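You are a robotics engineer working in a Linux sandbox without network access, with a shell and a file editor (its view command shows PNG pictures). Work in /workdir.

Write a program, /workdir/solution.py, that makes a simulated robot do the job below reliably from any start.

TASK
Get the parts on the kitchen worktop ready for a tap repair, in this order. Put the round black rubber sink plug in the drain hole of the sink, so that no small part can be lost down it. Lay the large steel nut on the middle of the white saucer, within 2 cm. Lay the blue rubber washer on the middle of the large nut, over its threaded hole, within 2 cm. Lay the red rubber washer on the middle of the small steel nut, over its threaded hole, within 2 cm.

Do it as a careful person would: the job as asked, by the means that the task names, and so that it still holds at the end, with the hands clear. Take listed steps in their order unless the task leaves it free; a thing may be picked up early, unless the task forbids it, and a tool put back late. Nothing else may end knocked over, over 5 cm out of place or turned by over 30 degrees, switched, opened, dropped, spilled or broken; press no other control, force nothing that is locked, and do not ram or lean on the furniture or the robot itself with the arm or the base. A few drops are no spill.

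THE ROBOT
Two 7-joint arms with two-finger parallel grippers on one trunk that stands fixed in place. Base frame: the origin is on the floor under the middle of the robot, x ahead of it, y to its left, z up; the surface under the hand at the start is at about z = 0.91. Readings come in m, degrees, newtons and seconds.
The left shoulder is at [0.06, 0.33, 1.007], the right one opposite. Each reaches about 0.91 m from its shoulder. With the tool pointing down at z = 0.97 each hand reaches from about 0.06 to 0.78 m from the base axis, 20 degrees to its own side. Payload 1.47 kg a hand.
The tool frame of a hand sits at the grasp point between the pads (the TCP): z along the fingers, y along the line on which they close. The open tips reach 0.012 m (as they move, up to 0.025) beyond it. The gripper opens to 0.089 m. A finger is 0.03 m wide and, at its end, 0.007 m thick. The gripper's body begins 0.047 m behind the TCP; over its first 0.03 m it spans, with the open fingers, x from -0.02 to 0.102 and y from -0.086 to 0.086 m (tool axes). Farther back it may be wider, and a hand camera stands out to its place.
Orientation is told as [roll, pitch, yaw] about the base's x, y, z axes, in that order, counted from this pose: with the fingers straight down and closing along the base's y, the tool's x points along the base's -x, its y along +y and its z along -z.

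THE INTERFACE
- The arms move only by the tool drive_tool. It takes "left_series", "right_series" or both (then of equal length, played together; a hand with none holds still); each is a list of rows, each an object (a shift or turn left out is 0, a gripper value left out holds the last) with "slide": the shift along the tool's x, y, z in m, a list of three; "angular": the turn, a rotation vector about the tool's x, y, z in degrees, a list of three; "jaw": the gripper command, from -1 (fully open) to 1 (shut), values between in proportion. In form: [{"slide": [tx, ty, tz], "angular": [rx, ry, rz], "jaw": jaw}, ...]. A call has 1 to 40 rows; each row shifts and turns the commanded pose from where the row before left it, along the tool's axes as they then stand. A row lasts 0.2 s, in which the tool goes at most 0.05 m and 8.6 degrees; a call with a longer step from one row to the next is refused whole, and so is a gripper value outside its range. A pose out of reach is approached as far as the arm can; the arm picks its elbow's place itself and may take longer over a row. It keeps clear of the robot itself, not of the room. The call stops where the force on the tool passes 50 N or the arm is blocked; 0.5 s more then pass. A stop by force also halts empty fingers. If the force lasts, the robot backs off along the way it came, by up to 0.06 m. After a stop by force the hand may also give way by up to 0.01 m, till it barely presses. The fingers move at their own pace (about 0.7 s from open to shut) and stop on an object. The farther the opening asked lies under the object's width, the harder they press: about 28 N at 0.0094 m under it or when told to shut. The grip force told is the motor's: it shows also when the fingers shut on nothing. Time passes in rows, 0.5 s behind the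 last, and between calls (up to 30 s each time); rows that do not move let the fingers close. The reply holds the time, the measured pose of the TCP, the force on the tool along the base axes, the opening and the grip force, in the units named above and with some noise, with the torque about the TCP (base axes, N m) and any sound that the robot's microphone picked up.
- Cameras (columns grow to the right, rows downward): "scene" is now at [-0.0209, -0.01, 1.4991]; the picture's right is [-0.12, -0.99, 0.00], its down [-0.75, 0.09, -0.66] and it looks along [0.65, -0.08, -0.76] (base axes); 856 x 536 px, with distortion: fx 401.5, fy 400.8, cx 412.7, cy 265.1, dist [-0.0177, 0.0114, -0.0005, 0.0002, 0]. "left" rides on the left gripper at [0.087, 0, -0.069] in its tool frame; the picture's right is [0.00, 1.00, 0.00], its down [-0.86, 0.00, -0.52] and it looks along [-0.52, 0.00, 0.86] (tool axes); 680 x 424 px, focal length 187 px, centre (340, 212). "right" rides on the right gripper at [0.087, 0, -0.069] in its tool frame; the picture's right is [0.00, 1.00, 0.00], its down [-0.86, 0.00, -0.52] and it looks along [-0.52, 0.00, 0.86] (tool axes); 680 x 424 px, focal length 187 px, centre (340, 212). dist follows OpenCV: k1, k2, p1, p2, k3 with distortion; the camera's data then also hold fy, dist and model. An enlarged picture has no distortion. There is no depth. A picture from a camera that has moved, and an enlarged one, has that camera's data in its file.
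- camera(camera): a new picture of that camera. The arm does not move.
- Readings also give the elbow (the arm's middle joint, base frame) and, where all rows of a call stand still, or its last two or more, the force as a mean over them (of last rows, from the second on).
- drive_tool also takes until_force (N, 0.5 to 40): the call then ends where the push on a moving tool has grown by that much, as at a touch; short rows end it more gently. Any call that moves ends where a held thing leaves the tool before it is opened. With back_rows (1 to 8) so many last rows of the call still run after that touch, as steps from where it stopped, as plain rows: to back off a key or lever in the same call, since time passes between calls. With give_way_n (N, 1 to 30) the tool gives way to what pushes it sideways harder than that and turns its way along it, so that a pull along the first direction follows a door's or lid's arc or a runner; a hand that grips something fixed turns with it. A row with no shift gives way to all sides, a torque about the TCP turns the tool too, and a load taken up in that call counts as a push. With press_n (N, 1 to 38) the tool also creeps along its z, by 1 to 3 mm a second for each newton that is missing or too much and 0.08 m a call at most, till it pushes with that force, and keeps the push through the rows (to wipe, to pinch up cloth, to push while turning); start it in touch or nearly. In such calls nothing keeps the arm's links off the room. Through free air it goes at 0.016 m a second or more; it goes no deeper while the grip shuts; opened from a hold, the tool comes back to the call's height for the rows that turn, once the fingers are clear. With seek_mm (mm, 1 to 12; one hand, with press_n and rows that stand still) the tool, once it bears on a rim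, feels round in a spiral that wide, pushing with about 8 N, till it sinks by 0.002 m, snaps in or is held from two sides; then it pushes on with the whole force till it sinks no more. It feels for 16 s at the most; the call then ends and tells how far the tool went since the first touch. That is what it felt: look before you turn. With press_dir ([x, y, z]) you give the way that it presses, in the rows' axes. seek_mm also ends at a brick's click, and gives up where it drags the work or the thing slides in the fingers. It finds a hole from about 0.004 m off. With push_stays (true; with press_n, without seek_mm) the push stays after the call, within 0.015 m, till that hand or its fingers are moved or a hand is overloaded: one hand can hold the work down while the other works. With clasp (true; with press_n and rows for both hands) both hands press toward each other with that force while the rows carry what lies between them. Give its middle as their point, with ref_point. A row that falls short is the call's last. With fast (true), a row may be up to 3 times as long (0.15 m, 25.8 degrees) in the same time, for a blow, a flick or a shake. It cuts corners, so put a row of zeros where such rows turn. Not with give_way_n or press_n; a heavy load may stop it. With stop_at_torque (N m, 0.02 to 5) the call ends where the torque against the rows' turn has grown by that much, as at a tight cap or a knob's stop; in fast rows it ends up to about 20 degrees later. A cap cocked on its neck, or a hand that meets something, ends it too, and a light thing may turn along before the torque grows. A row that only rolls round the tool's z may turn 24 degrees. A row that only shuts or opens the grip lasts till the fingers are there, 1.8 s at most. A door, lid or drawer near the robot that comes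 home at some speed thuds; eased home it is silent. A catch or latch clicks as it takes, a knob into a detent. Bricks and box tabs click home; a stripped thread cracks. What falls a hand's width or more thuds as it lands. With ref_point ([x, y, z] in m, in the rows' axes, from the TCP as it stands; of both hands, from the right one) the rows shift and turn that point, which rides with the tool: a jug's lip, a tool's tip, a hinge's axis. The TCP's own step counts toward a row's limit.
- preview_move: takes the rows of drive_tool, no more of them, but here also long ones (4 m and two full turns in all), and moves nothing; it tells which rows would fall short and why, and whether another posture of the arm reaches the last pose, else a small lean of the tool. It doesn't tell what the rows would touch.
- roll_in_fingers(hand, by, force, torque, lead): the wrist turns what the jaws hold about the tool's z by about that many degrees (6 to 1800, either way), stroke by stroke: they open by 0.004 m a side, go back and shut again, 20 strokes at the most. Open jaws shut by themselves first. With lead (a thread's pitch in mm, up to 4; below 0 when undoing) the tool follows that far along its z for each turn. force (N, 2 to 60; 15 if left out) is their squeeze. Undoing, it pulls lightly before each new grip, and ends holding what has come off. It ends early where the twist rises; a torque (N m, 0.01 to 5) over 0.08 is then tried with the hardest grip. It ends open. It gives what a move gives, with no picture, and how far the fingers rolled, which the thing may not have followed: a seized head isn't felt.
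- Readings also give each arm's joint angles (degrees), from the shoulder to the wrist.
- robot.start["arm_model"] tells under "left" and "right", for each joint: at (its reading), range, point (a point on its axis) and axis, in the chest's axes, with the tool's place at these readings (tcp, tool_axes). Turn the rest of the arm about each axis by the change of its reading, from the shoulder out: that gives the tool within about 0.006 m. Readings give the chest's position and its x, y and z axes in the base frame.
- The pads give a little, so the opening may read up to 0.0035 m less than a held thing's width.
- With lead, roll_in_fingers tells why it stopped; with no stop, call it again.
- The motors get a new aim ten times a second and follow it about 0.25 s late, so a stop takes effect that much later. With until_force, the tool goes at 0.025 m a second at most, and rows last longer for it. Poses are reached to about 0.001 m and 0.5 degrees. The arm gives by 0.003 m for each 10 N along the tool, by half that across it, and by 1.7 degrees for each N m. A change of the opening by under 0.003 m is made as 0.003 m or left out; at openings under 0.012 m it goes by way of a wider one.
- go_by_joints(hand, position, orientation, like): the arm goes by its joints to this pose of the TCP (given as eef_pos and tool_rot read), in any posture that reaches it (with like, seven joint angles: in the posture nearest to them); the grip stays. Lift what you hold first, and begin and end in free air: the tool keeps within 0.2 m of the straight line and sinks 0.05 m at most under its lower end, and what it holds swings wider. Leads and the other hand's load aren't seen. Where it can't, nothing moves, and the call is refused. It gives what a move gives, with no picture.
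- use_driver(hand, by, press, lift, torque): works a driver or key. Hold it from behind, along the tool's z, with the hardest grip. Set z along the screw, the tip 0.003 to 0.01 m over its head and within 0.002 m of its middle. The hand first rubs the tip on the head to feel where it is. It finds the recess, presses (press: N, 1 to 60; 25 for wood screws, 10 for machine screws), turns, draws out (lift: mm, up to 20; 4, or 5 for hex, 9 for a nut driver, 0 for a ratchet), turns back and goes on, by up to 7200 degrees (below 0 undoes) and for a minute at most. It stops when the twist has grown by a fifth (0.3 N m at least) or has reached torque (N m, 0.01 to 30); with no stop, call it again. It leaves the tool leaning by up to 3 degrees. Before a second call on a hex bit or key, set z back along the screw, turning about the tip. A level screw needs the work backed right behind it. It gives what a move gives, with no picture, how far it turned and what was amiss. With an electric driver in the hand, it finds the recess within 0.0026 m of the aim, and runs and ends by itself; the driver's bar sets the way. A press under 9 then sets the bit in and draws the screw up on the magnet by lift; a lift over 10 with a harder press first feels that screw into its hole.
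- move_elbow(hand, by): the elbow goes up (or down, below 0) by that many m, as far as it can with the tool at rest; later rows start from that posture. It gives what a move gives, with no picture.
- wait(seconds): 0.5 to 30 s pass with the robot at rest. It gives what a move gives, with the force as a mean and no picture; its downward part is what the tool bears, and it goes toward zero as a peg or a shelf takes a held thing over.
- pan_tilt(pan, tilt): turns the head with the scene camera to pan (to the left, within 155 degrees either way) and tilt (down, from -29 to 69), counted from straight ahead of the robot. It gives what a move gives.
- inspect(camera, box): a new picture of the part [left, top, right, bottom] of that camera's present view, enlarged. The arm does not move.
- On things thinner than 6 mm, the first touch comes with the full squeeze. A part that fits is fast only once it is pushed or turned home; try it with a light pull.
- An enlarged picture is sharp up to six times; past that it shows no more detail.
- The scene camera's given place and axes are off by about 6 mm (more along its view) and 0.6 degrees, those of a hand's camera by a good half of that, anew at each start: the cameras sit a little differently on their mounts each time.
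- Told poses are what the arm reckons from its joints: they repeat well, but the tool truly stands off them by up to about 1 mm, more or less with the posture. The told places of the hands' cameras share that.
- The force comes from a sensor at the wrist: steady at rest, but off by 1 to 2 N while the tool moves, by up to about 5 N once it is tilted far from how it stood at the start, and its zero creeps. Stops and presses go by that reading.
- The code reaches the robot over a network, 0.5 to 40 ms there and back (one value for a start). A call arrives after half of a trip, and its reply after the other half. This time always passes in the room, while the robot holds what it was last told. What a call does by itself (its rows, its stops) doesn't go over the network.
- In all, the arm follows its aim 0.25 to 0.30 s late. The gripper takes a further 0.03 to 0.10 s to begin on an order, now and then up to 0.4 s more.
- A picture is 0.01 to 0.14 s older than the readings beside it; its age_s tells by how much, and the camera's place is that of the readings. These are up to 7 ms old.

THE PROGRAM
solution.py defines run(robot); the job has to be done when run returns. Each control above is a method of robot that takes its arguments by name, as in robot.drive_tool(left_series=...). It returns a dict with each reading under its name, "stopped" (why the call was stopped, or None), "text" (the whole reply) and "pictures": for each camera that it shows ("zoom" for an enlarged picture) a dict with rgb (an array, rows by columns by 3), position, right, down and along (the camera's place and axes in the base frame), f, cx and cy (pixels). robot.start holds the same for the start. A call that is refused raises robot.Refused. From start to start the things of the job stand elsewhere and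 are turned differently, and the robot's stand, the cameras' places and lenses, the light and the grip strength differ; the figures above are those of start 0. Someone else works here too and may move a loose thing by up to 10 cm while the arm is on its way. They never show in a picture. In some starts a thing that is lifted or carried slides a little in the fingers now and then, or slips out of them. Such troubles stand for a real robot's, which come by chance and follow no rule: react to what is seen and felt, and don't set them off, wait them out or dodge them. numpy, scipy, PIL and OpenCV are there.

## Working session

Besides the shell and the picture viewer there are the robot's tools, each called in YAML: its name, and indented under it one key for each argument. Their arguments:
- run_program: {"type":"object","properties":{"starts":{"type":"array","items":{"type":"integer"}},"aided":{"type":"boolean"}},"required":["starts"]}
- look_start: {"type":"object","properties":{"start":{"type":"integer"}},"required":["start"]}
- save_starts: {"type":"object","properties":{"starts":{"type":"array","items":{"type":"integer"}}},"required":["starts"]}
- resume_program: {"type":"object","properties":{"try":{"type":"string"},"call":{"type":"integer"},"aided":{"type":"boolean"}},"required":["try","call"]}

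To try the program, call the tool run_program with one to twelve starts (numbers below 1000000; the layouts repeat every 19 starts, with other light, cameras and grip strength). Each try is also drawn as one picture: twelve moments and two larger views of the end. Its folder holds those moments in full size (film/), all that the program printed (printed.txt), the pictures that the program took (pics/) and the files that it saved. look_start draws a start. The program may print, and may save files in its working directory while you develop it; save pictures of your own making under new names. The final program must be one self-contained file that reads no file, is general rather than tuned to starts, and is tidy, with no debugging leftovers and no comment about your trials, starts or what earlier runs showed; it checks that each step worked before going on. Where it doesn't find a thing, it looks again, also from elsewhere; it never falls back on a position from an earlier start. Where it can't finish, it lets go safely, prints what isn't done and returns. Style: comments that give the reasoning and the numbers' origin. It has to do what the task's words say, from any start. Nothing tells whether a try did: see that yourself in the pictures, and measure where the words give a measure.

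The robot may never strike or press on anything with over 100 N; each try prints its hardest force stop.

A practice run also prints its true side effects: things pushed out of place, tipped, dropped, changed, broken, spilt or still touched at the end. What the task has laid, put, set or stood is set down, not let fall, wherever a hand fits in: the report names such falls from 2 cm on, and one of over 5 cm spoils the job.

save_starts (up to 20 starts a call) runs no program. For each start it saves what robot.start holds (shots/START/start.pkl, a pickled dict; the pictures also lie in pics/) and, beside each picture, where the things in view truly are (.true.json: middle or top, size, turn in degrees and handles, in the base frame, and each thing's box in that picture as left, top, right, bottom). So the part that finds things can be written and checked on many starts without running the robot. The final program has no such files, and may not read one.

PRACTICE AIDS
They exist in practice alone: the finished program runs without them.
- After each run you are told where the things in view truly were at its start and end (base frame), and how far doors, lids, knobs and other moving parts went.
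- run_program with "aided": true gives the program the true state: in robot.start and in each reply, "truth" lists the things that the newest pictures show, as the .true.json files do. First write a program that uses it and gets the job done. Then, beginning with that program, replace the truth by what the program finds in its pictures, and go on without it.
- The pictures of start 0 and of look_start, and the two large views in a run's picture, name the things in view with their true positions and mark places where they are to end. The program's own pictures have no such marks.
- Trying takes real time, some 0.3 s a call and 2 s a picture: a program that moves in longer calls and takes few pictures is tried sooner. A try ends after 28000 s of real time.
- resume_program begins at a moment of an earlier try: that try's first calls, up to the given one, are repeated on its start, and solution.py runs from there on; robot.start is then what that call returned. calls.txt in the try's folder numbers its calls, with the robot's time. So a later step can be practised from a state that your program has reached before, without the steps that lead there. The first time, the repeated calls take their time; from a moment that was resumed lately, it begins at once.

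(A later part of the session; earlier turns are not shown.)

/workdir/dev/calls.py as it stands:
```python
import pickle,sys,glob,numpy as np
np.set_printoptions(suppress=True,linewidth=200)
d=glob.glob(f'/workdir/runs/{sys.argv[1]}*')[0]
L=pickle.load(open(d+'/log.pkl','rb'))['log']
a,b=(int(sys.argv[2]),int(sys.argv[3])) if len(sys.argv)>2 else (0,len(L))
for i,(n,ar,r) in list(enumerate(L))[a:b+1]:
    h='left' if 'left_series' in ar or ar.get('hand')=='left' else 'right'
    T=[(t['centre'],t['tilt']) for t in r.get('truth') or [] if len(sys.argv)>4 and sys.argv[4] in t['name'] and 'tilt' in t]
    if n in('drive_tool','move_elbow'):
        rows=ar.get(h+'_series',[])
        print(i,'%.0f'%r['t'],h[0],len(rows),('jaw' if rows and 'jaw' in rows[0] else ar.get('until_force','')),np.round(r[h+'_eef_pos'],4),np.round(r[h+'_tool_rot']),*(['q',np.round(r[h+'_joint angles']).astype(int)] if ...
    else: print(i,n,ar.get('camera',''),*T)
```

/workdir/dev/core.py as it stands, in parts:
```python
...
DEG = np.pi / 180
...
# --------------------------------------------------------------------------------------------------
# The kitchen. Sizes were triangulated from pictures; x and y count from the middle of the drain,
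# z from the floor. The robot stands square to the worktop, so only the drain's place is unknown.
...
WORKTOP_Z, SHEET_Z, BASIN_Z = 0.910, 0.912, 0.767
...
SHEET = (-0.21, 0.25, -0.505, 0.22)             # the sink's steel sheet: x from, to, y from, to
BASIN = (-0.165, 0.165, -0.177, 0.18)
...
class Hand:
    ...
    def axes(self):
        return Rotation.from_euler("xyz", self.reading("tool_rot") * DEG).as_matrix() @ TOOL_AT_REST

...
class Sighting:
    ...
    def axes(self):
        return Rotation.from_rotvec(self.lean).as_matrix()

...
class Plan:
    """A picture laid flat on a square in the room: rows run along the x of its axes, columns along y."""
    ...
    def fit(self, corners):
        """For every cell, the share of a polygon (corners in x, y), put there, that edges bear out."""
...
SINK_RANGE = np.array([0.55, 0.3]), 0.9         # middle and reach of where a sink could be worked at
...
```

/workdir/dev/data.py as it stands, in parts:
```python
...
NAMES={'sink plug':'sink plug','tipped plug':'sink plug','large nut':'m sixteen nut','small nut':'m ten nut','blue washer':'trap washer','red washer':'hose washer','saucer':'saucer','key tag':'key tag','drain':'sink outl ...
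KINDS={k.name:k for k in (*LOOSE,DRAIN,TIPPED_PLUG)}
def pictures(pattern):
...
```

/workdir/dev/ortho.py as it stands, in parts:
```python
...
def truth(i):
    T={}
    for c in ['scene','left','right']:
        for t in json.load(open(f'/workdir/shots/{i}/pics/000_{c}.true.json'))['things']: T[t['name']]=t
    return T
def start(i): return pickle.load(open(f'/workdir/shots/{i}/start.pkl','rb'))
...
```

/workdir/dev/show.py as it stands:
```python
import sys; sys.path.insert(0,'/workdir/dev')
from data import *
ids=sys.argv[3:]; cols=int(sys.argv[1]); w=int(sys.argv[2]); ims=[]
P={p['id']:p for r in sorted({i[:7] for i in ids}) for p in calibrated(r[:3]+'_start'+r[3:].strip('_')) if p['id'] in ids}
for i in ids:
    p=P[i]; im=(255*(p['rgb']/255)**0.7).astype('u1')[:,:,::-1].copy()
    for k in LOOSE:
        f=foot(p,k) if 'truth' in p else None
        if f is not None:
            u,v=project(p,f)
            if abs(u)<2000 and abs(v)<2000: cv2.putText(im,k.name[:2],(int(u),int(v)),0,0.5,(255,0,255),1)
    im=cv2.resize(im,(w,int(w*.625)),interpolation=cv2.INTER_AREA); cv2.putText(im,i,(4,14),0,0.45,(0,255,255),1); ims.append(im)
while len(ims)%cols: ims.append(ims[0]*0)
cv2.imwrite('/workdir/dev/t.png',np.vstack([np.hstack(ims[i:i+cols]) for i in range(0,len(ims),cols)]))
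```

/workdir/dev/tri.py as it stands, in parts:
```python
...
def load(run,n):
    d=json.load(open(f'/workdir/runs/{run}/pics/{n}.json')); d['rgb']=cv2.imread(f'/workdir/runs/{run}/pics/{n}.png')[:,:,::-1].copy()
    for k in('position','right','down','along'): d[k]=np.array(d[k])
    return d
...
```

save_starts:
  starts: [37,56,75,94,113,132,151,170,189,208,19,20,21,22,23,24,25,26,27,28]

```text
shots/37: start.pkl, pics/000_scene.true.json, pics/000_right.true.json, pics/000_left.true.json
shots/56: start.pkl, pics/000_scene.true.json, pics/000_right.true.json, pics/000_left.true.json
shots/75: start.pkl, pics/000_scene.true.json, pics/000_right.true.json, pics/000_left.true.json
shots/94: start.pkl, pics/000_scene.true.json, pics/000_right.true.json, pics/000_left.true.json
shots/113: start.pkl, pics/000_scene.true.json, pics/000_right.true.json, pics/000_left.true.json
shots/132: start.pkl, pics/000_scene.true.json, pics/000_right.true.json, pics/000_left.true.json
shots/151: start.pkl, pics/000_scene.true.json, pics/000_right.true.json, pics/000_left.true.json
shots/170: start.pkl, pics/000_scene.true.json, pics/000_right.true.json, pics/000_left.true.json
shots/189: start.pkl, pics/000_scene.true.json, pics/000_right.true.json, pics/000_left.true.json
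shots/208: start.pkl, pics/000_scene.true.json, pics/000_right.true.json, pics/000_left.true.json
shots/19: start.pkl, pics/000_scene.true.json, pics/000_right.true.json, pics/000_left.true.json
shots/20: start.pkl, pics/000_scene.true.json, pics/000_right.true.json, pics/000_left.true.json
shots/21: start.pkl, pics/000_scene.true.json, pics/000_right.true.json, pics/000_left.true.json
shots/22: start.pkl, pics/000_scene.true.json, pics/000_right.true.json, pics/000_left.true.json
shots/23: start.pkl, pics/000_scene.true.json, pics/000_right.true.json, pics/000_left.true.json
shots/24: start.pkl, pics/000_scene.true.json, pics/000_right.true.json, pics/000_left.true.json
shots/25: start.pkl, pics/000_scene.true.json, pics/000_right.true.json, pics/000_left.true.json
shots/26: start.pkl, pics/000_scene.true.json, pics/000_right.true.json, pics/000_left.true.json
shots/27: start.pkl, pics/000_scene.true.json, pics/000_right.true.json, pics/000_left.true.json
shots/28: start.pkl, pics/000_scene.true.json, pics/000_right.true.json, pics/000_left.true.json
```

save_starts:
  starts: [29,30,31,32,33,34,35,36,38,39,40,41,42,43,44,45,46,47,48,49]

```text
shots/29: start.pkl, pics/000_scene.true.json, pics/000_right.true.json, pics/000_left.true.json
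shots/30: start.pkl, pics/000_scene.true.json, pics/000_right.true.json, pics/000_left.true.json
shots/31: start.pkl, pics/000_scene.true.json, pics/000_right.true.json, pics/000_left.true.json
shots/32: start.pkl, pics/000_scene.true.json, pics/000_right.true.json, pics/000_left.true.json
shots/33: start.pkl, pics/000_scene.true.json, pics/000_right.true.json, pics/000_left.true.json
shots/34: start.pkl, pics/000_scene.true.json, pics/000_right.true.json, pics/000_left.true.json
shots/35: start.pkl, pics/000_scene.true.json, pics/000_right.true.json, pics/000_left.true.json
shots/36: start.pkl, pics/000_scene.true.json, pics/000_right.true.json, pics/000_left.true.json
shots/38: start.pkl, pics/000_scene.true.json, pics/000_right.true.json, pics/000_left.true.json
shots/39: start.pkl, pics/000_scene.true.json, pics/000_right.true.json, pics/000_left.true.json
shots/40: start.pkl, pics/000_scene.true.json, pics/000_right.true.json, pics/000_left.true.json
shots/41: start.pkl, pics/000_scene.true.json, pics/000_right.true.json, pics/000_left.true.json
shots/42: start.pkl, pics/000_scene.true.json, pics/000_right.true.json, pics/000_left.true.json
shots/43: start.pkl, pics/000_scene.true.json, pics/000_right.true.json, pics/000_left.true.json
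shots/44: start.pkl, pics/000_scene.true.json, pics/000_right.true.json, pics/000_left.true.json
shots/45: start.pkl, pics/000_scene.true.json, pics/000_right.true.json, pics/000_left.true.json
shots/46: start.pkl, pics/000_scene.true.json, pics/000_right.true.json, pics/000_left.true.json
shots/47: start.pkl, pics/000_scene.true.json, pics/000_right.true.json, pics/000_left.true.json
shots/48: start.pkl, pics/000_scene.true.json, pics/000_right.true.json, pics/000_left.true.json
shots/49: start.pkl, pics/000_scene.true.json, pics/000_right.true.json, pics/000_left.true.json
```

```bash
cd /workdir; cat > dev/sink.py <<'E'
import sys; sys.path.insert(0,'/workdir/dev')
from core import *
import json,glob,pickle,os
from ortho import truth,start
np.set_printoptions(suppress=True,precision=3,linewidth=200)
IDS=sorted((int(d.split('/')[-1]) for d in glob.glob('/workdir/shots/*')),key=lambda i:(i%19,i))
D={}
for i in IDS:
    T=truth(i)
    if 'sink outlet' in T: D[i%19]=np.array(T['sink outlet']['top'][:2])
E
cat > dev/x.py <<'E'
from sink import *
import core
print({k:v.tolist() for k,v in D.items()})
acc=[]
X,Y=np.meshgrid(np.arange(0.45,-0.45,-0.002),np.arange(0.4,-1.5,-0.002),indexing='ij')
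for i in IDS:
    s=start(i); o=D[i%19]
    for c,pic in s['pictures'].items():
        pl=Plan(pic,np.array([o[0],o[1]-0.55,0.912]),0.95,0.004)
        acc.append(np.where(pl.seen,pl.edges,np.nan))
m=np.abs(np.nan_to_num(np.nanmean(acc,0)))[::-1,::-1][100:-100]
im=cv2.resize((np.clip(m*1.3,0,1)*255).astype('u1'),None,fx=3.4,fy=3.4); im=cv2.cvtColor(im,cv2.COLOR_GRAY2BGR)
n=pl.count
for x in np.arange(-.4,.5,.1): cv2.putText(im,'%.1f-'%x,(0,int((n-100-x/.004+.5)*3.4)+4),0,.4,(0,255,255))
for y in np.arange(-1.4,.4,.1): cv2.putText(im,'|%.1f'%y,(int((n-(y+.55)/.004+.5)*3.4),12),0,.4,(0,255,255))
cv2.imwrite('/workdir/dev/t.png',im)
E
cd dev; python3 x.py
```

```text
{0: [0.525, 0.295], 1: [0.525, 0.345], 2: [0.525, 0.345], 3: [0.525, 0.345], 4: [0.525, 0.645], 5: [0.525, 0.345], 6: [0.525, 0.345], 7: [0.575, 0.295], 8: [0.525, 0.345], 9: [0.525, 0.295], 10: [0.525, 0.345], 11: [0.575, 0.295], 12: [0.525, 0.445], 13: [0.575, 0.345], 14: [0.525, 0.345], 15: [0.575, 0.345], 16: [0.575, 0.345], 17: [0.525, 0.345], 18: [0.525, 0.945]}/workdir/dev/x.py:11: RuntimeWarning: Mean of empty slice
  m=np.abs(np.nan_to_num(np.nanmean(acc,0)))[::-1,::-1][100:-100]
```

View /workdir/dev/t.png

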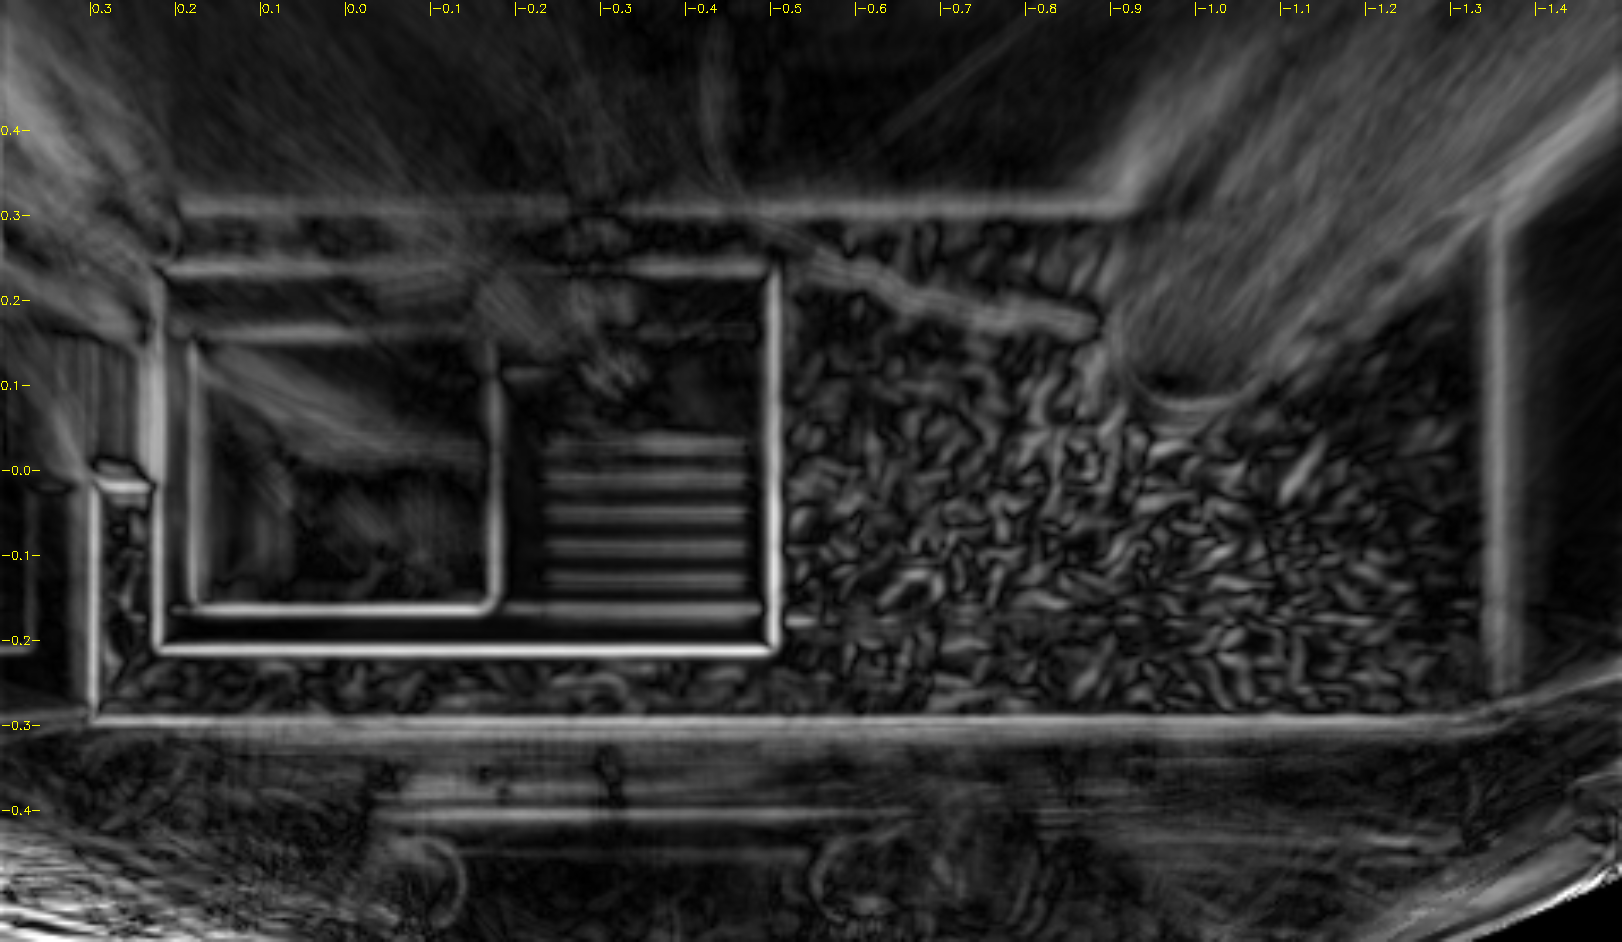

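```bash
cd /workdir; cat > dev/x.py <<'E'
from sink import *
import time
def rect(r): x0,x1,y0,y1=r; return np.array([(x0, y0), (x1, y0), (x1, y1), (x0, y1)])
WT=(-0.295,0.305,-1.355,0.295)
around,reach=SINK_RANGE
res={}
for i in IDS:
    s=start(i); o=D[i%19]; t=time.time()
    plans=[Plan(p,np.append(around,SHEET_Z),reach+0.8,0.006) for p in s['pictures'].values()]
    F=np.array([[pl.fit(rect(r)) for r in (WT,SHEET,BASIN)] for pl in plans]).astype('f4')
    c=plans[0].count; n=int(reach/.006)+2
    res[i]=F[:,:,c-n:c+n+1,c-n:c+n+1]
pickle.dump(res,open('/tmp/sinkfits.pkl','wb')); print(time.time()-t)
E
cd dev; python3 x.py; cat > x2.py <<'E'
from sink import *
res=pickle.load(open('/tmp/sinkfits.pkl','rb')); around,reach=SINK_RANGE
for w in ((0,.63,.37),(1,1,1),(1,.63,.37),(2,1,.5),(1.5,1,1),(.6,1,.6),(1.5,1.2,.6),(3,1.6,1)):
  out=[]
  for i,F in res.items():
    S=np.tensordot(np.array(w)/sum(w),F.sum(0),1); n=len(S)//2
    ax=(np.arange(len(S))-n)*.006; X,Y=np.meshgrid(ax+around[0],ax+around[1],indexing='ij'); o=D[i%19]
    near=np.hypot(X-o[0],Y-o[1])<.04
    k=np.unravel_index(np.where(near,S,-1).argmax(),S.shape); j=np.unravel_index(np.where(near,-1,S).argmax(),S.shape)
    out.append((S[k]/S[j],i,S[k],S[j],X[j]-o[0],Y[j]-o[1],np.hypot(X[k]-o[0],Y[k]-o[1])))
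  out.sort(); a=np.array(out)
  print(w,'maxerr',a[:,6].max().round(3),'min true',a[:,2].min().round(2),'max false',a[:,3].max().round(2)); print('  ',[(round(o[0],2),o[1],round(o[4],2),round(o[5],2)) for o in a[:6].tolist()])
E
python3 x2.py
```

```text
0.9504790306091309
(0, 0.63, 0.37) maxerr 0.017 min true 0.58 max false 1.08
   [(1.21, 5.0, 0.04, -0.0), (1.21, 23.0, 0.05, -0.0), (1.23, 151.0, 0.05, -0.0), (1.23, 170.0, 0.07, -0.33), (1.24, 26.0, 0.05, -0.0), (1.24, 94.0, 0.52, -0.33)]
(1, 1, 1) maxerr 0.015 min true 0.56 max false 0.9
   [(1.23, 189.0, 0.0, -0.33), (1.24, 18.0, 0.0, -0.33), (1.29, 49.0, -0.0, 0.04), (1.3, 151.0, -0.01, -0.33), (1.3, 37.0, -0.01, -0.33), (1.31, 170.0, 0.07, -0.33)]
(1, 0.63, 0.37) maxerr 0.01 min true 0.57 max false 0.87
   [(1.27, 47.0, -0.01, -0.05), (1.3, 49.0, -0.0, 0.04), (1.31, 31.0, 0.0, -0.1), (1.32, 22.0, 0.0, -0.07), (1.32, 113.0, 0.0, -0.06), (1.32, 189.0, 0.0, -0.05)]
(2, 1, 0.5) maxerr 0.011 min true 0.57 max false 0.85
   [(1.24, 47.0, -0.01, -0.05), (1.25, 31.0, 0.0, -0.1), (1.26, 22.0, 0.0, -0.07), (1.28, 113.0, 0.0, -0.06), (1.28, 189.0, 0.0, -0.05), (1.29, 49.0, -0.0, -0.04)]
(1.5, 1, 1) maxerr 0.014 min true 0.55 max false 0.87
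   [(1.23, 189.0, 0.0, -0.33), (1.25, 18.0, 0.0, -0.33), (1.28, 49.0, -0.0, 0.04), (1.3, 151.0, -0.01, -0.33), (1.32, 37.0, -0.01, -0.33), (1.33, 47.0, -0.01, -0.05)]
(0.6, 1, 0.6) maxerr 0.015 min true 0.58 max false 0.94
   [(1.3, 5.0, 0.04, -0.0), (1.33, 49.0, -0.0, 0.04), (1.35, 47.0, -0.01, -0.05), (1.36, 23.0, -0.04, -0.0), (1.36, 37.0, -0.01, -0.33), (1.38, 48.0, 0.0, -0.05)]
(1.5, 1.2, 0.6) maxerr 0.01 min true 0.59 max false 0.89
   [(1.28, 47.0, -0.01, -0.05), (1.31, 49.0, -0.0, -0.04), (1.33, 31.0, 0.0, -0.06), (1.33, 48.0, 0.0, -0.05), (1.35, 5.0, 0.04, -0.0), (1.35, 41.0, 0.0, -0.04)]
(3, 1.6, 1) maxerr 0.01 min true 0.57 max false 0.85
   [(1.26, 47.0, -0.01, -0.05), (1.28, 31.0, 0.0, -0.1), (1.29, 22.0, 0.0, -0.07), (1.29, 49.0, -0.0, 0.04), (1.29, 113.0, 0.0, -0.06), (1.3, 189.0, 0.0, -0.05)]
```

```bash
cd /workdir/dev; cat > x.py <<'E'
from sink import *
import time
from PIL import Image
WT=(-0.295,0.305,-1.355,0.295)
around,reach=SINK_RANGE
def load(f):
    p=json.load(open(f[:-4]+'.json')); p['rgb']=np.array(Image.open(f).convert('RGB')); return p
d='/workdir/runs/019_start208/pics/'
P=[load(d+n+'.png') for n in ('000_scene','000_left','000_right','002_scene','004_scene','006_scene','008_scene')]
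res={}
for i in IDS+[227]:
    pics=P if i==227 else start(i)['pictures'].values(); t=time.time()
    plans=[Plan(p,np.append(around,SHEET_Z),reach+0.8,0.006) for p in pics]
    pl=plans[0]; pl.edges=sum(p.edges for p in plans)
    F=np.array([[[pl.fit(np.array([(x,y0),(x,y1)])) for x in (x0,x1)],[pl.fit(np.array([(x0,y),(x1,y)])) for y in (y0,y1)]] for x0,x1,y0,y1 in (WT,SHEET,BASIN)]).astype('f4')
    c=plans[0].count; n=int(reach/.006)+2
    res[i]=F[...,c-n:c+n+1,c-n:c+n+1].copy()
pickle.dump(res,open('/tmp/sinkfits.pkl','wb')); print(time.time()-t)
E
python3 x.py; cat > x2.py <<'E'
from sink import *
res=pickle.load(open('/tmp/sinkfits.pkl','rb')); around,reach=SINK_RANGE
V={'sum':lambda F:F.mean((0,1,2)),'prod':lambda F:np.sqrt(np.maximum(F.mean((0,2)),0).prod(0)),'min':lambda F:F.mean((0,2)).min(0),
'sqrt':lambda F:np.sqrt(np.maximum(F,0)).mean((0,1,2))**2,'geo':lambda F:np.exp(np.log(np.maximum(F,0)+.1).mean((0,1,2)))-.1,
'prodw':lambda F:np.sqrt(np.maximum(np.tensordot([.3,.45,.25],F.mean(2),1),0).prod(0))}
for w,f in V.items():
  out=[]
  for i,F in res.items():
    S=f(F); n=len(S)//2
    ax=(np.arange(len(S))-n)*.006; X,Y=np.meshgrid(ax+around[0],ax+around[1],indexing='ij'); o=D[i%19]
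    near=np.hypot(X-o[0],Y-o[1])<.04
    k=np.unravel_index(np.where(near,S,-1).argmax(),S.shape); j=np.unravel_index(np.where(near,-1,S).argmax(),S.shape)
    out.append((S[k]/S[j],i,S[k],S[j],X[j]-o[0],Y[j]-o[1],np.hypot(X[k]-o[0],Y[k]-o[1])))
  out.sort(); a=np.array(out)
  print(w,'maxerr',a[:,6].max().round(3),'min true',a[:,2].min().round(2),'max false',a[:,3].max().round(2),'median',np.median(a[:,0]).round(2)); print('  ',[(round(o[0],2),o[1],round(o[4],2),round(o[5],2)) for o in a[:6].tolist()])
E
python3 x2.py
```

```text
0.8357939720153809
sum maxerr 0.014 min true 0.54 max false 0.87 median 1.54
   [(0.88, 227.0, 0.09, -0.32), (1.3, 23.0, -0.04, -0.0), (1.35, 208.0, 0.05, 0.0), (1.35, 5.0, 0.04, -0.0), (1.37, 75.0, 0.07, -0.0), (1.37, 189.0, 0.0, -0.33)]
prod maxerr 0.014 min true 0.54 max false 0.86 median 1.67
   [(0.89, 227.0, 0.09, -0.32), (1.34, 23.0, -0.04, -0.0), (1.39, 170.0, 0.07, -0.33), (1.42, 5.0, 0.04, -0.0), (1.42, 208.0, 0.08, 0.0), (1.44, 75.0, 0.07, -0.0)]
min maxerr 0.017 min true 0.51 max false 0.71 median 2.12
   [(0.95, 227.0, 0.09, -0.32), (1.25, 49.0, -0.08, -0.0), (1.45, 170.0, 0.07, -0.33), (1.6, 189.0, -0.09, 0.0), (1.61, 13.0, -0.05, -0.01), (1.67, 48.0, -0.05, -0.01)]
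sqrt maxerr 0.015 min true 0.44 max false 0.67 median 1.8
   [(1.0, 227.0, 0.09, -0.32), (1.39, 23.0, -0.08, -0.0), (1.46, 208.0, 0.05, 0.0), (1.5, 75.0, 0.05, -0.0), (1.52, 5.0, 0.04, -0.0), (1.58, 24.0, 0.05, -0.0)]
geo maxerr 0.017 min true 0.36 max false 0.59 median 1.88
   [(0.92, 227.0, 0.56, -0.31), (1.38, 23.0, -0.08, -0.0), (1.49, 208.0, 0.05, 0.0), (1.6, 5.0, 0.05, -0.0), (1.6, 75.0, 0.05, -0.0), (1.66, 24.0, 0.05, -0.0)]
prodw maxerr 0.01 min true 0.6 max false 0.86 median 1.58
   [(1.02, 227.0, 0.09, -0.32), (1.28, 5.0, 0.04, -0.0), (1.33, 23.0, -0.04, -0.0), (1.38, 24.0, 0.05, -0.0), (1.4, 208.0, 0.05, 0.0), (1.41, 75.0, 0.07, -0.0)]
```

```bash
cd /workdir; cat dev/q.py; cat runs/019_start209/verb.txt | head -60; python3 dev/calls.py 019_start209 60 175 x 2>&1 | cut -c1-200
```

```text
"q.py RUN name a b: the sightings of one kind between two calls"
import sys; sys.path.insert(0,'/workdir/dev')
from data import *
a,b=int(sys.argv[3]),int(sys.argv[4])
for p in pictures(sys.argv[1]):
    for c,n,around,reach,eye,s in p['queries']:
        if sys.argv[2] in n and a<=c<=b:
            t=p['T'][NAMES[n]]; k=KINDS[n]
            if s:
                g=Sighting(*s); e=(g.foot+g.axes[:,2]*k.height/2-t['centre'])*1000
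            print(p['id'],c,p['cam'][0],reach,s and f'err {e.round(1)} lean {(g.lean[:2]/DEG).round()} size {g.size:.3f} fit {g.fit:.2f}','true tilt',t['tilt'])
  #3 l [-0.185  0.15   1.02 ] [0. 0. 0.] m 0.037
  #6 r [-0.305 -0.81   1.02 ] [0. 0. 0.] m 0.041
  #8 l [-0.049  0.     0.915] [0. 0. 0.] m 0.067
  #15 l [ 0.002 -0.293  0.982] [ 21.  45. -21.] m 0.016
  #26 l [-0.028 -0.025  0.84 ] [42. 45. -0.] m 0.014
  #49 l [-0.185  0.144  1.02 ] [0. 0. 0.] m 0.037
  #52 r [-0.234 -0.594  0.98 ] [20.  0. -0.] m 0.034
  #65 r [-0.244 -0.588  0.98 ] [-23.   0.  -0.] m 0.037
  #76 r [-0.005 -0.686  0.985] [-12.   0.  -0.] m 0.038
  #88 r [-0.233 -0.77   0.976] [-30.   0.  -0.] m 0.038
  #101 r [-0.031 -0.692  0.986] [-14.  38.   3.] m 0.006
  #104 r [ 0.003 -0.696  0.987] [  0. -19.  -0.] m 0.001
  #135 r [-0.115 -0.696  1.111] [ 0. 20.  0.] m 0.077
  #137 r [-0.179 -0.65   1.058] [0. 0. 0.] m 0.083
  #139 r [ 0.044 -0.68   1.032] [ 0. 20.  0.] m 0.073
  #141 r [-0.167 -0.889  1.058] [320.   0.   0.] m 0.080
  #143 r [ 0.109 -0.473  1.034] [20. 20.  0.] m 0.071
  #145 r [-0.021 -0.403  1.034] [20. 20.  0.] m 0.073
  #149 r [-0.177 -0.372  1.138] [40.  0.  0.] m 0.080
  #151 r [-0.154 -1.108  1.058] [300.   0.   0.] m 0.074
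  #153 r [ 0.114 -0.399  1.063] [60. 40.  0.] m 0.059
  #157 r [-0.084 -0.071  0.968] [40. 20.  0.] m 0.068
  #159 r [-0.053 -0.779  1.032] [60. 20.  0.] m 0.077
  #161 r [ 0.002 -0.694  0.988] [  0. -19.  -0.] m 0.001
  #192 r [-0.117 -0.694  1.111] [ 0. 20.  0.] m 0.077
  #194 r [-0.179 -0.65   1.058] [0. 0. 0.] m 0.083
  #196 r [ 0.044 -0.68   1.032] [ 0. 20.  0.] m 0.073
  #198 r [-0.167 -0.889  1.058] [320.   0.   0.] m 0.080
  #200 r [ 0.109 -0.473  1.034] [20. 20.  0.] m 0.071
  #202 r [-0.021 -0.403  1.034] [20. 20.  0.] m 0.073
  #206 r [-0.177 -0.372  1.138] [40.  0.  0.] m 0.080
  #208 r [-0.154 -1.108  1.058] [300.   0.   0.] m 0.074
  #210 r [ 0.114 -0.399  1.063] [60. 40.  0.] m 0.059
  #214 r [-0.084 -0.071  0.968] [40. 20.  0.] m 0.068
  #216 r [-0.055 -0.778  1.032] [60. 20.  0.] m 0.077
  #218 r [ 0.    -0.695  0.988] [  0. -19.  -0.] m 0.003
  #249 r [-0.117 -0.695  1.111] [ 0. 20.  0.] m 0.077
  #251 r [-0.179 -0.65   1.058] [0. 0. 0.] m 0.083
  #253 r [ 0.044 -0.68   1.032] [ 0. 20.  0.] m 0.073
  #255 r [-0.167 -0.889  1.058] [320.   0.   0.] m 0.080
  #257 r [ 0.109 -0.473  1.034] [20. 20.  0.] m 0.071
  #259 r [-0.021 -0.403  1.034] [20. 20.  0.] m 0.073
  #263 r [-0.177 -0.372  1.138] [40.  0.  0.] m 0.080
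  #265 r [-0.154 -1.108  1.058] [300.   0.   0.] m 0.074
  #267 r [ 0.114 -0.399  1.063] [60. 40.  0.] m 0.059
  #271 r [-0.084 -0.071  0.968] [40. 20.  0.] m 0.068
  #273 r [-0.055 -0.778  1.032] [60. 20.  0.] m 0.077
  #275 r [ 0.    -0.695  0.988] [  0. -19.  -0.] m 0.003
  #306 r [-0.117 -0.695  1.111] [ 0. 20.  0.] m 0.077
  #308 r [-0.179 -0.65   1.058] [0. 0. 0.] m 0.083
  #310 r [ 0.044 -0.68   1.032] [ 0. 20.  0.] m 0.073
  #312 r [-0.167 -0.889  1.058] [320.   0.   0.] m 0.080
  #314 r [ 0.109 -0.473  1.034] [20. 20.  0.] m 0.071
  #316 r [-0.021 -0.403  1.034] [20. 20.  0.] m 0.073
  #320 r [-0.177 -0.372  1.138] [40.  0.  0.] m 0.080
  #322 r [-0.154 -1.108  1.058] [300.   0.   0.] m 0.074
  #324 r [ 0.114 -0.399  1.063] [60. 40.  0.] m 0.059
  #328 r [-0.084 -0.071  0.968] [40. 20.  0.] m 0.068
  #330 r [-0.055 -0.779  1.032] [60. 20.  0.] m 0.077
  #332 r [ 0.002 -0.694  0.988] [  0. -19.  -0.] m 0.001
60 98 r 1 10 [ 0.2876 -0.3054  0.9464] [  -0.    0. -160.] w 0.0288 G 27.8 F [-0.4 -0.3 -0.5] 
61 99 r 4 10 [ 0.2876 -0.3043  0.9805] [  -0.    0. -160.] w 0.0163 G 0.0 F [-0.4 -0.2 -0.1]  the held thing left the tool
62 inspect right
63 103 r 1 jaw [ 0.2876 -0.3044  0.9804] [  -0.    0. -160.] w 0.0412 G 0.0 F [-0.5 -0.2 -0.2] 
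64 105 r 6  [ 0.2805 -0.2915  0.9804] [  0.   0. 157.] w 0.0412 G 0.0 F [-0.2  0.2  0.1] 
65 inspect right
66 inspect right
67 110 r 2 10 [ 0.2813 -0.2926  0.9803] [ -0.   0. 160.] w 0.0412 G 0.0 F [-0.4 -0.4  0.1] 
68 inspect right
69 115 r 4 10 [ 0.2815 -0.2927  0.9467] [ -0.   0. 160.] w 0.0412 G 0.0 F [-0.3 -0.2  0.2] 
70 117 r 6 2.5 [ 0.2814 -0.2927  0.9341] [ -0.   0. 160.] w 0.0412 G 0.2 F [-0.7 -0.5  0.5]  the force on the tool changed by as much as 
71 118 r 1 10 [ 0.2814 -0.293   0.938 ] [ -0.   0. 160.] w 0.0412 G 0.1 F [-0.4 -0.3  0.3] 
72 119 r 1 jaw [ 0.2814 -0.293   0.9381] [ -0.   0. 160.] w 0.0288 G 27.6 F [-0.1 -0.1  0.4] 
73 120 r 1 10 [ 0.2813 -0.293   0.9468] [ -0.   0. 160.] w 0.0288 G 28.4 F [-0.3  0.  -0.4] 
74 122 r 4 10 [ 0.2816 -0.2928  0.9797] [  0.  -0. 160.] w 0.0288 G 27.6 F [-0.3 -0.4 -0.3] 
75 124 r 10  [ 0.5209 -0.3903  0.9847] [  0.   0. 168.] w 0.0288 G 27.7 F [ 0.  -0.5  0.1] 
76 inspect right
77 inspect right
78 inspect right
79 128 r 3 10 [ 0.5404 -0.4015  0.9722] [  0.   0. 168.] w 0.0288 G 28.2 F [-0.3 -0.1  0.1] 
80 128 r 2 10 [ 0.5407 -0.4013  0.9588] [  0.   0. 168.] w 0.0288 G 27.7 F [-0.6 -0.2 -0.2] 
81 131 r 9 2.5 [ 0.5408 -0.4013  0.943 ] [  0.   0. 168.] w 0.0288 G 28.2 F [-0.4 -0.3  0.3]  the force on the tool changed by as much as 
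82 132 r 1 jaw [ 0.5408 -0.4013  0.9429] [  0.   0. 168.] w 0.0416 G 0.1 F [-0.2 -0.2  0.1] 
83 133 r 2 10 [ 0.5401 -0.4016  0.9591] [  0.  -0. 168.] w 0.0416 G 0.0 F [ 0.1 -0.1  0.2] 
84 134 r 3 10 [ 0.5402 -0.4019  0.9848] [  0.  -0. 168.] w 0.0416 G 0.0 F [-0.2 -0.1 -0.2] 
85 inspect right
86 140 r 1 jaw [ 0.5403 -0.4019  0.9847] [  0.  -0. 168.] w 0.0476 G 0.0 F [-0.4 -0.1 -0.3] 
87 142 r 10  [ 0.291  -0.4746  0.9753] [ -0.   0. 150.] w 0.0476 G 0.0 F [-0.4  0.   0.2] 
88 inspect right
89 inspect right
90 144 r 1 10 [ 0.2893 -0.4809  0.9756] [  0.  -0. 150.] w 0.0476 G 0.1 F [ 0.2 -0.2  0.3] 
91 inspect right
92 146 r 4 10 [ 0.2884 -0.4808  0.9425] [  0.  -0. 150.] w 0.0476 G 0.0 F [-0.2 -0.6  0.1] 
93 148 r 5 2.5 [ 0.2884 -0.4808  0.933 ] [  0.  -0. 150.] w 0.0476 G 0.1 F [-0.6 -0.3  1. ]  the force on the tool changed by as much as 
94 150 r 1 jaw [ 0.2893 -0.481   0.9348] [  0.  -0. 150.] w 0.0361 G 13.1 F [-0.8  0.2  3.9] 
95 151 r 1 10 [ 0.2886 -0.4804  0.9428] [  0.  -0. 150.] w 0.0361 G 14.2 F [-0.5 -0.1  0.1] 
96 153 r 4 10 [ 0.288  -0.4804  0.9752] [  0.  -0. 150.] w 0.0361 G 13.9 F [-0.3  0.1 -0.1] 
97 155 r 9  [ 0.5196 -0.3937  0.9945] [ -0.   0. 162.] w 0.0299 G 0.1 F [-0.2  0.2  0.3]  the held thing left the tool
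98 inspect right
99 158 r 1 jaw [ 0.5195 -0.3937  0.9945] [ -0.   0. 162.] w 0.0481 G 0.1 F [-0.3  0.   0.3] 
100 160 r 5  [ 0.4941 -0.3964  0.9873] [ -4.  38. 164.] w 0.0481 G 0.0 F [ 0.3 -0.1 -0.8] 
101 inspect right
102 inspect right
103 165 r 8  [ 0.5281 -0.4     0.987 ] [  -0.  -19. -180.] w 0.0481 G 0.0 F [ 0.  -0.6  0.2] 
104 inspect right
105 inspect right
106 inspect right
107 inspect right
108 inspect scene
109 inspect right
110 inspect scene
111 inspect right
112 inspect scene
113 pan_tilt 
114 camera scene
115 inspect scene
116 pan_tilt 
117 camera scene
118 inspect scene
119 inspect scene
120 pan_tilt 
121 camera scene
122 inspect scene
123 pan_tilt 
124 camera scene
125 inspect scene
126 pan_tilt 
127 camera scene
128 inspect scene
129 pan_tilt 
130 camera scene
131 inspect scene
132 187 r 3  [ 0.4875 -0.4009  1.025 ] [  -0.   -6. -180.] w 0.0481 G 0.1 F [-0.3 -0.4  0.3] 
133 188 r 3  [ 0.4428 -0.3999  1.0536] [   1.    8. -180.] w 0.0481 G 0.0 F [-0.3 -0.5 -0.1] 
134 189 r 3  [ 0.4083 -0.4002  1.1105] [ -0.  20. 180.] w 0.0481 G 0.0 F [-0.4  0.  -0.3] 
135 inspect right
136 192 r 5  [ 0.3461 -0.354   1.0575] [ -0.   0. 180.] w 0.0481 G 0.1 F [-0.4 -0.6  0.2] 
137 inspect right
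138 194 r 9  [ 0.5691 -0.3837  1.0332] [  0.  20. 180.] w 0.0481 G 0.0 F [ 0.   0.1 -0.2] 
139 inspect right
140 199 r 13  [ 0.3568 -0.5925  1.057 ] [ -0.  -0. 140.] w 0.0481 G 0.0 F [-0.1 -0.3  0.2] 
141 inspect right
142 204 r 20  [ 0.6354 -0.1774  1.0337] [  -0.   20. -160.] w 0.0481 G 0.1 F [ 0.3 -0.1  0. ] 
143 inspect right
144 206 r 6  [ 0.5048 -0.1076  1.0341] [   0.   20. -160.] w 0.0481 G 0.1 F [0.1 0.2 0. ] 
145 inspect right
146 207 r 3  [ 0.437  -0.0991  1.0733] [   2.   16. -153.] w 0.0481 G 0.1 F [-0.3 -0.1  0.2] 
147 208 r 3  [ 0.3811 -0.0866  1.1105] [   0.    8. -145.] w 0.0481 G 0.0 F [0.  0.  0.7] 
148 210 r 2  [ 0.3484 -0.0768  1.1376] [  -0.   -0. -140.] w 0.0481 G 0.0 F [ 0.  -0.8 -0.6] 
149 inspect right
150 216 r 30  [ 0.3708 -0.8121  1.0581] [  0.   0. 120.] w 0.0481 G 0.1 F [-0.5  0.1 -0.1] 
151 inspect right
152 224 r 32  [ 0.6397 -0.1023  1.0628] [  -0.   40. -120.] w 0.0481 G 0.0 F [ 0.5 -0.4  0. ] 
153 inspect right
154 226 r 5  [ 0.5237 -0.1032  1.0443] [   3.   35. -134.] w 0.0481 G 0.1 F [ 0.3 -0.2 -0.5] 
155 228 r 8  [0.456  0.0905 1.0023] [   2.   27. -141.] w 0.0481 G 0.1 F [-0.3 -0.2 -0.2] 
156 230 r 6  [0.4401 0.2254 0.9667] [   0.   20. -140.] w 0.0481 G 0.0 F [-0.5 -0.1 -0.4] 
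157 inspect right
158 236 r 26  [ 0.4715 -0.484   1.0314] [  -0.   20. -120.] w 0.0481 G 0.0 F [-0.2  0.1  0. ] 
159 inspect right
160 241 r 10  [ 0.5265 -0.3984  0.9868] [   0.  -19. -180.] w 0.0481 G 0.1 F [-0.2 -0.3  0.2] 
161 inspect right
162 inspect right
163 inspect right
164 inspect right
165 pan_tilt 
166 camera scene
167 inspect scene
168 inspect right
169 inspect scene
170 inspect right
171 inspect scene
172 inspect scene
173 pan_tilt 
174 camera scene
175 inspect scene
```

View /workdir/runs/019_start209/film.png

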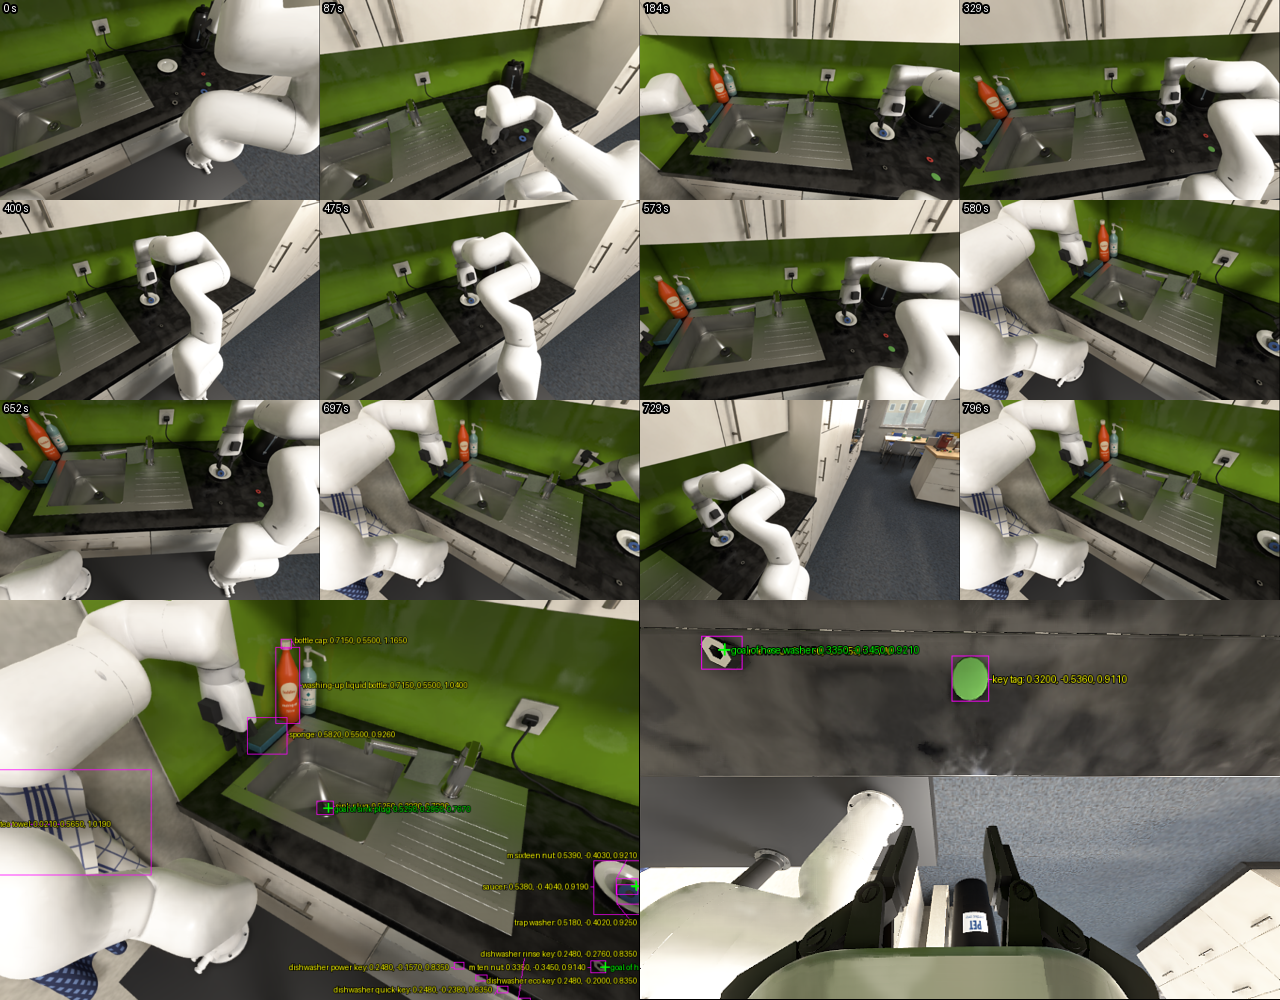

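```bash
cd /workdir; cat > dev/q.py <<'E'
"q.py RUN name a b: the sightings of one kind between two calls"
import sys; sys.path.insert(0,'/workdir/dev')
from data import *
a,b=int(sys.argv[3]),int(sys.argv[4])
for p in pictures(sys.argv[1]):
    for c,n,around,reach,eye,s in p['queries']:
        if sys.argv[2] in n and a<=c<=b:
            t=p['T'].get(NAMES[n]); k=KINDS[n]
            if s:
                g=Sighting(*s); e=g.foot+g.axes[:,2]*k.height/2
                if t: e=(e-t['centre'])*1000
            print(p['id'],c,p['cam'][0],n if not sys.argv[2] else '',reach,s and f'{"err" if t else "at"} {e.round(1 if t else 4)} lean {(g.lean[:2]/DEG).round()} size {g.size:.3f} fit {g.fit:.2f}',*(['true tilt',t.get('tilt')] if t else []))
E
python3 dev/q.py 019_start209 blue 95 165; ls runs/019_start209/pics/*.png | sed -n 30,42p
```

```text
019_209/119 98 r  0.17 at [ 0.5208 -0.4003  0.9263] lean [ -5. -30.] size 1.000 fit 0.53
019_209/124 102 r  0.03 at [ 0.5196 -0.4     0.921 ] lean [ 0. -5.] size 1.013 fit 0.57
019_209/127 105 r  0.03 None
019_209/128 106 r  0.13 None
019_209/130 107 r  0.17 None
019_209/131 108 s  0.17 at [ 0.5169 -0.3908  0.9299] lean [-10. -30.] size 1.000 fit 0.81
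019_209/132 109 r  0.17 None
019_209/133 110 s  0.17 at [ 0.5231 -0.3951  0.9211] lean [-5. -5.] size 1.000 fit 0.34
019_209/134 111 r  0.17 None
019_209/135 112 s  0.17 at [ 0.5174 -0.3911  0.9294] lean [ -5. -30.] size 1.013 fit 0.82
019_209/139 115 s  0.17 None
019_209/142 118 s  0.17 None
019_209/143 119 s  0.17 None
019_209/146 122 s  0.17 None
019_209/149 125 s  0.17 None
019_209/152 128 s  0.17 None
019_209/155 131 s  0.17 None
019_209/159 135 r  0.17 at [ 0.5213 -0.3985  0.9205] lean [ 0. -5.] size 1.000 fit 0.66
019_209/161 137 r  0.17 None
019_209/163 139 r  0.17 at [ 0.5213 -0.3985  0.9269] lean [ -5. -30.] size 1.013 fit 0.50
019_209/166 141 r  0.17 None
019_209/168 143 r  0.17 None
019_209/170 145 r  0.17 None
019_209/175 149 r  0.17 None
019_209/177 151 r  0.17 None
019_209/180 153 r  0.17 None
019_209/184 157 r  0.17 None
019_209/187 159 r  0.17 at [ 0.5183 -0.3986  0.922 ] lean [ 0. -5.] size 1.000 fit 0.60
019_209/190 162 r  0.03 None
019_209/191 163 r  0.13 None
019_209/192 164 r  0.17 None
runs/019_start209/pics/108_zoom.png
runs/019_start209/pics/109_zoom.png
runs/019_start209/pics/111_zoom.png
runs/019_start209/pics/119_zoom.png
runs/019_start209/pics/123_zoom.png
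runs/019_start209/pics/124_zoom.png
runs/019_start209/pics/126_zoom.png
runs/019_start209/pics/127_zoom.png
runs/019_start209/pics/128_zoom.png
runs/019_start209/pics/130_zoom.png
runs/019_start209/pics/131_zoom.png
runs/019_start209/pics/132_zoom.png
runs/019_start209/pics/133_zoom.png
```

```bash
cd /workdir; sed -i 's/for p in calibrated(/for p in pictures(/' dev/show.py; python3 dev/show.py 3 560 019_209/119 019_209/124 019_209/127 019_209/131 019_209/159 019_209/187
```

```text
(no output)
```

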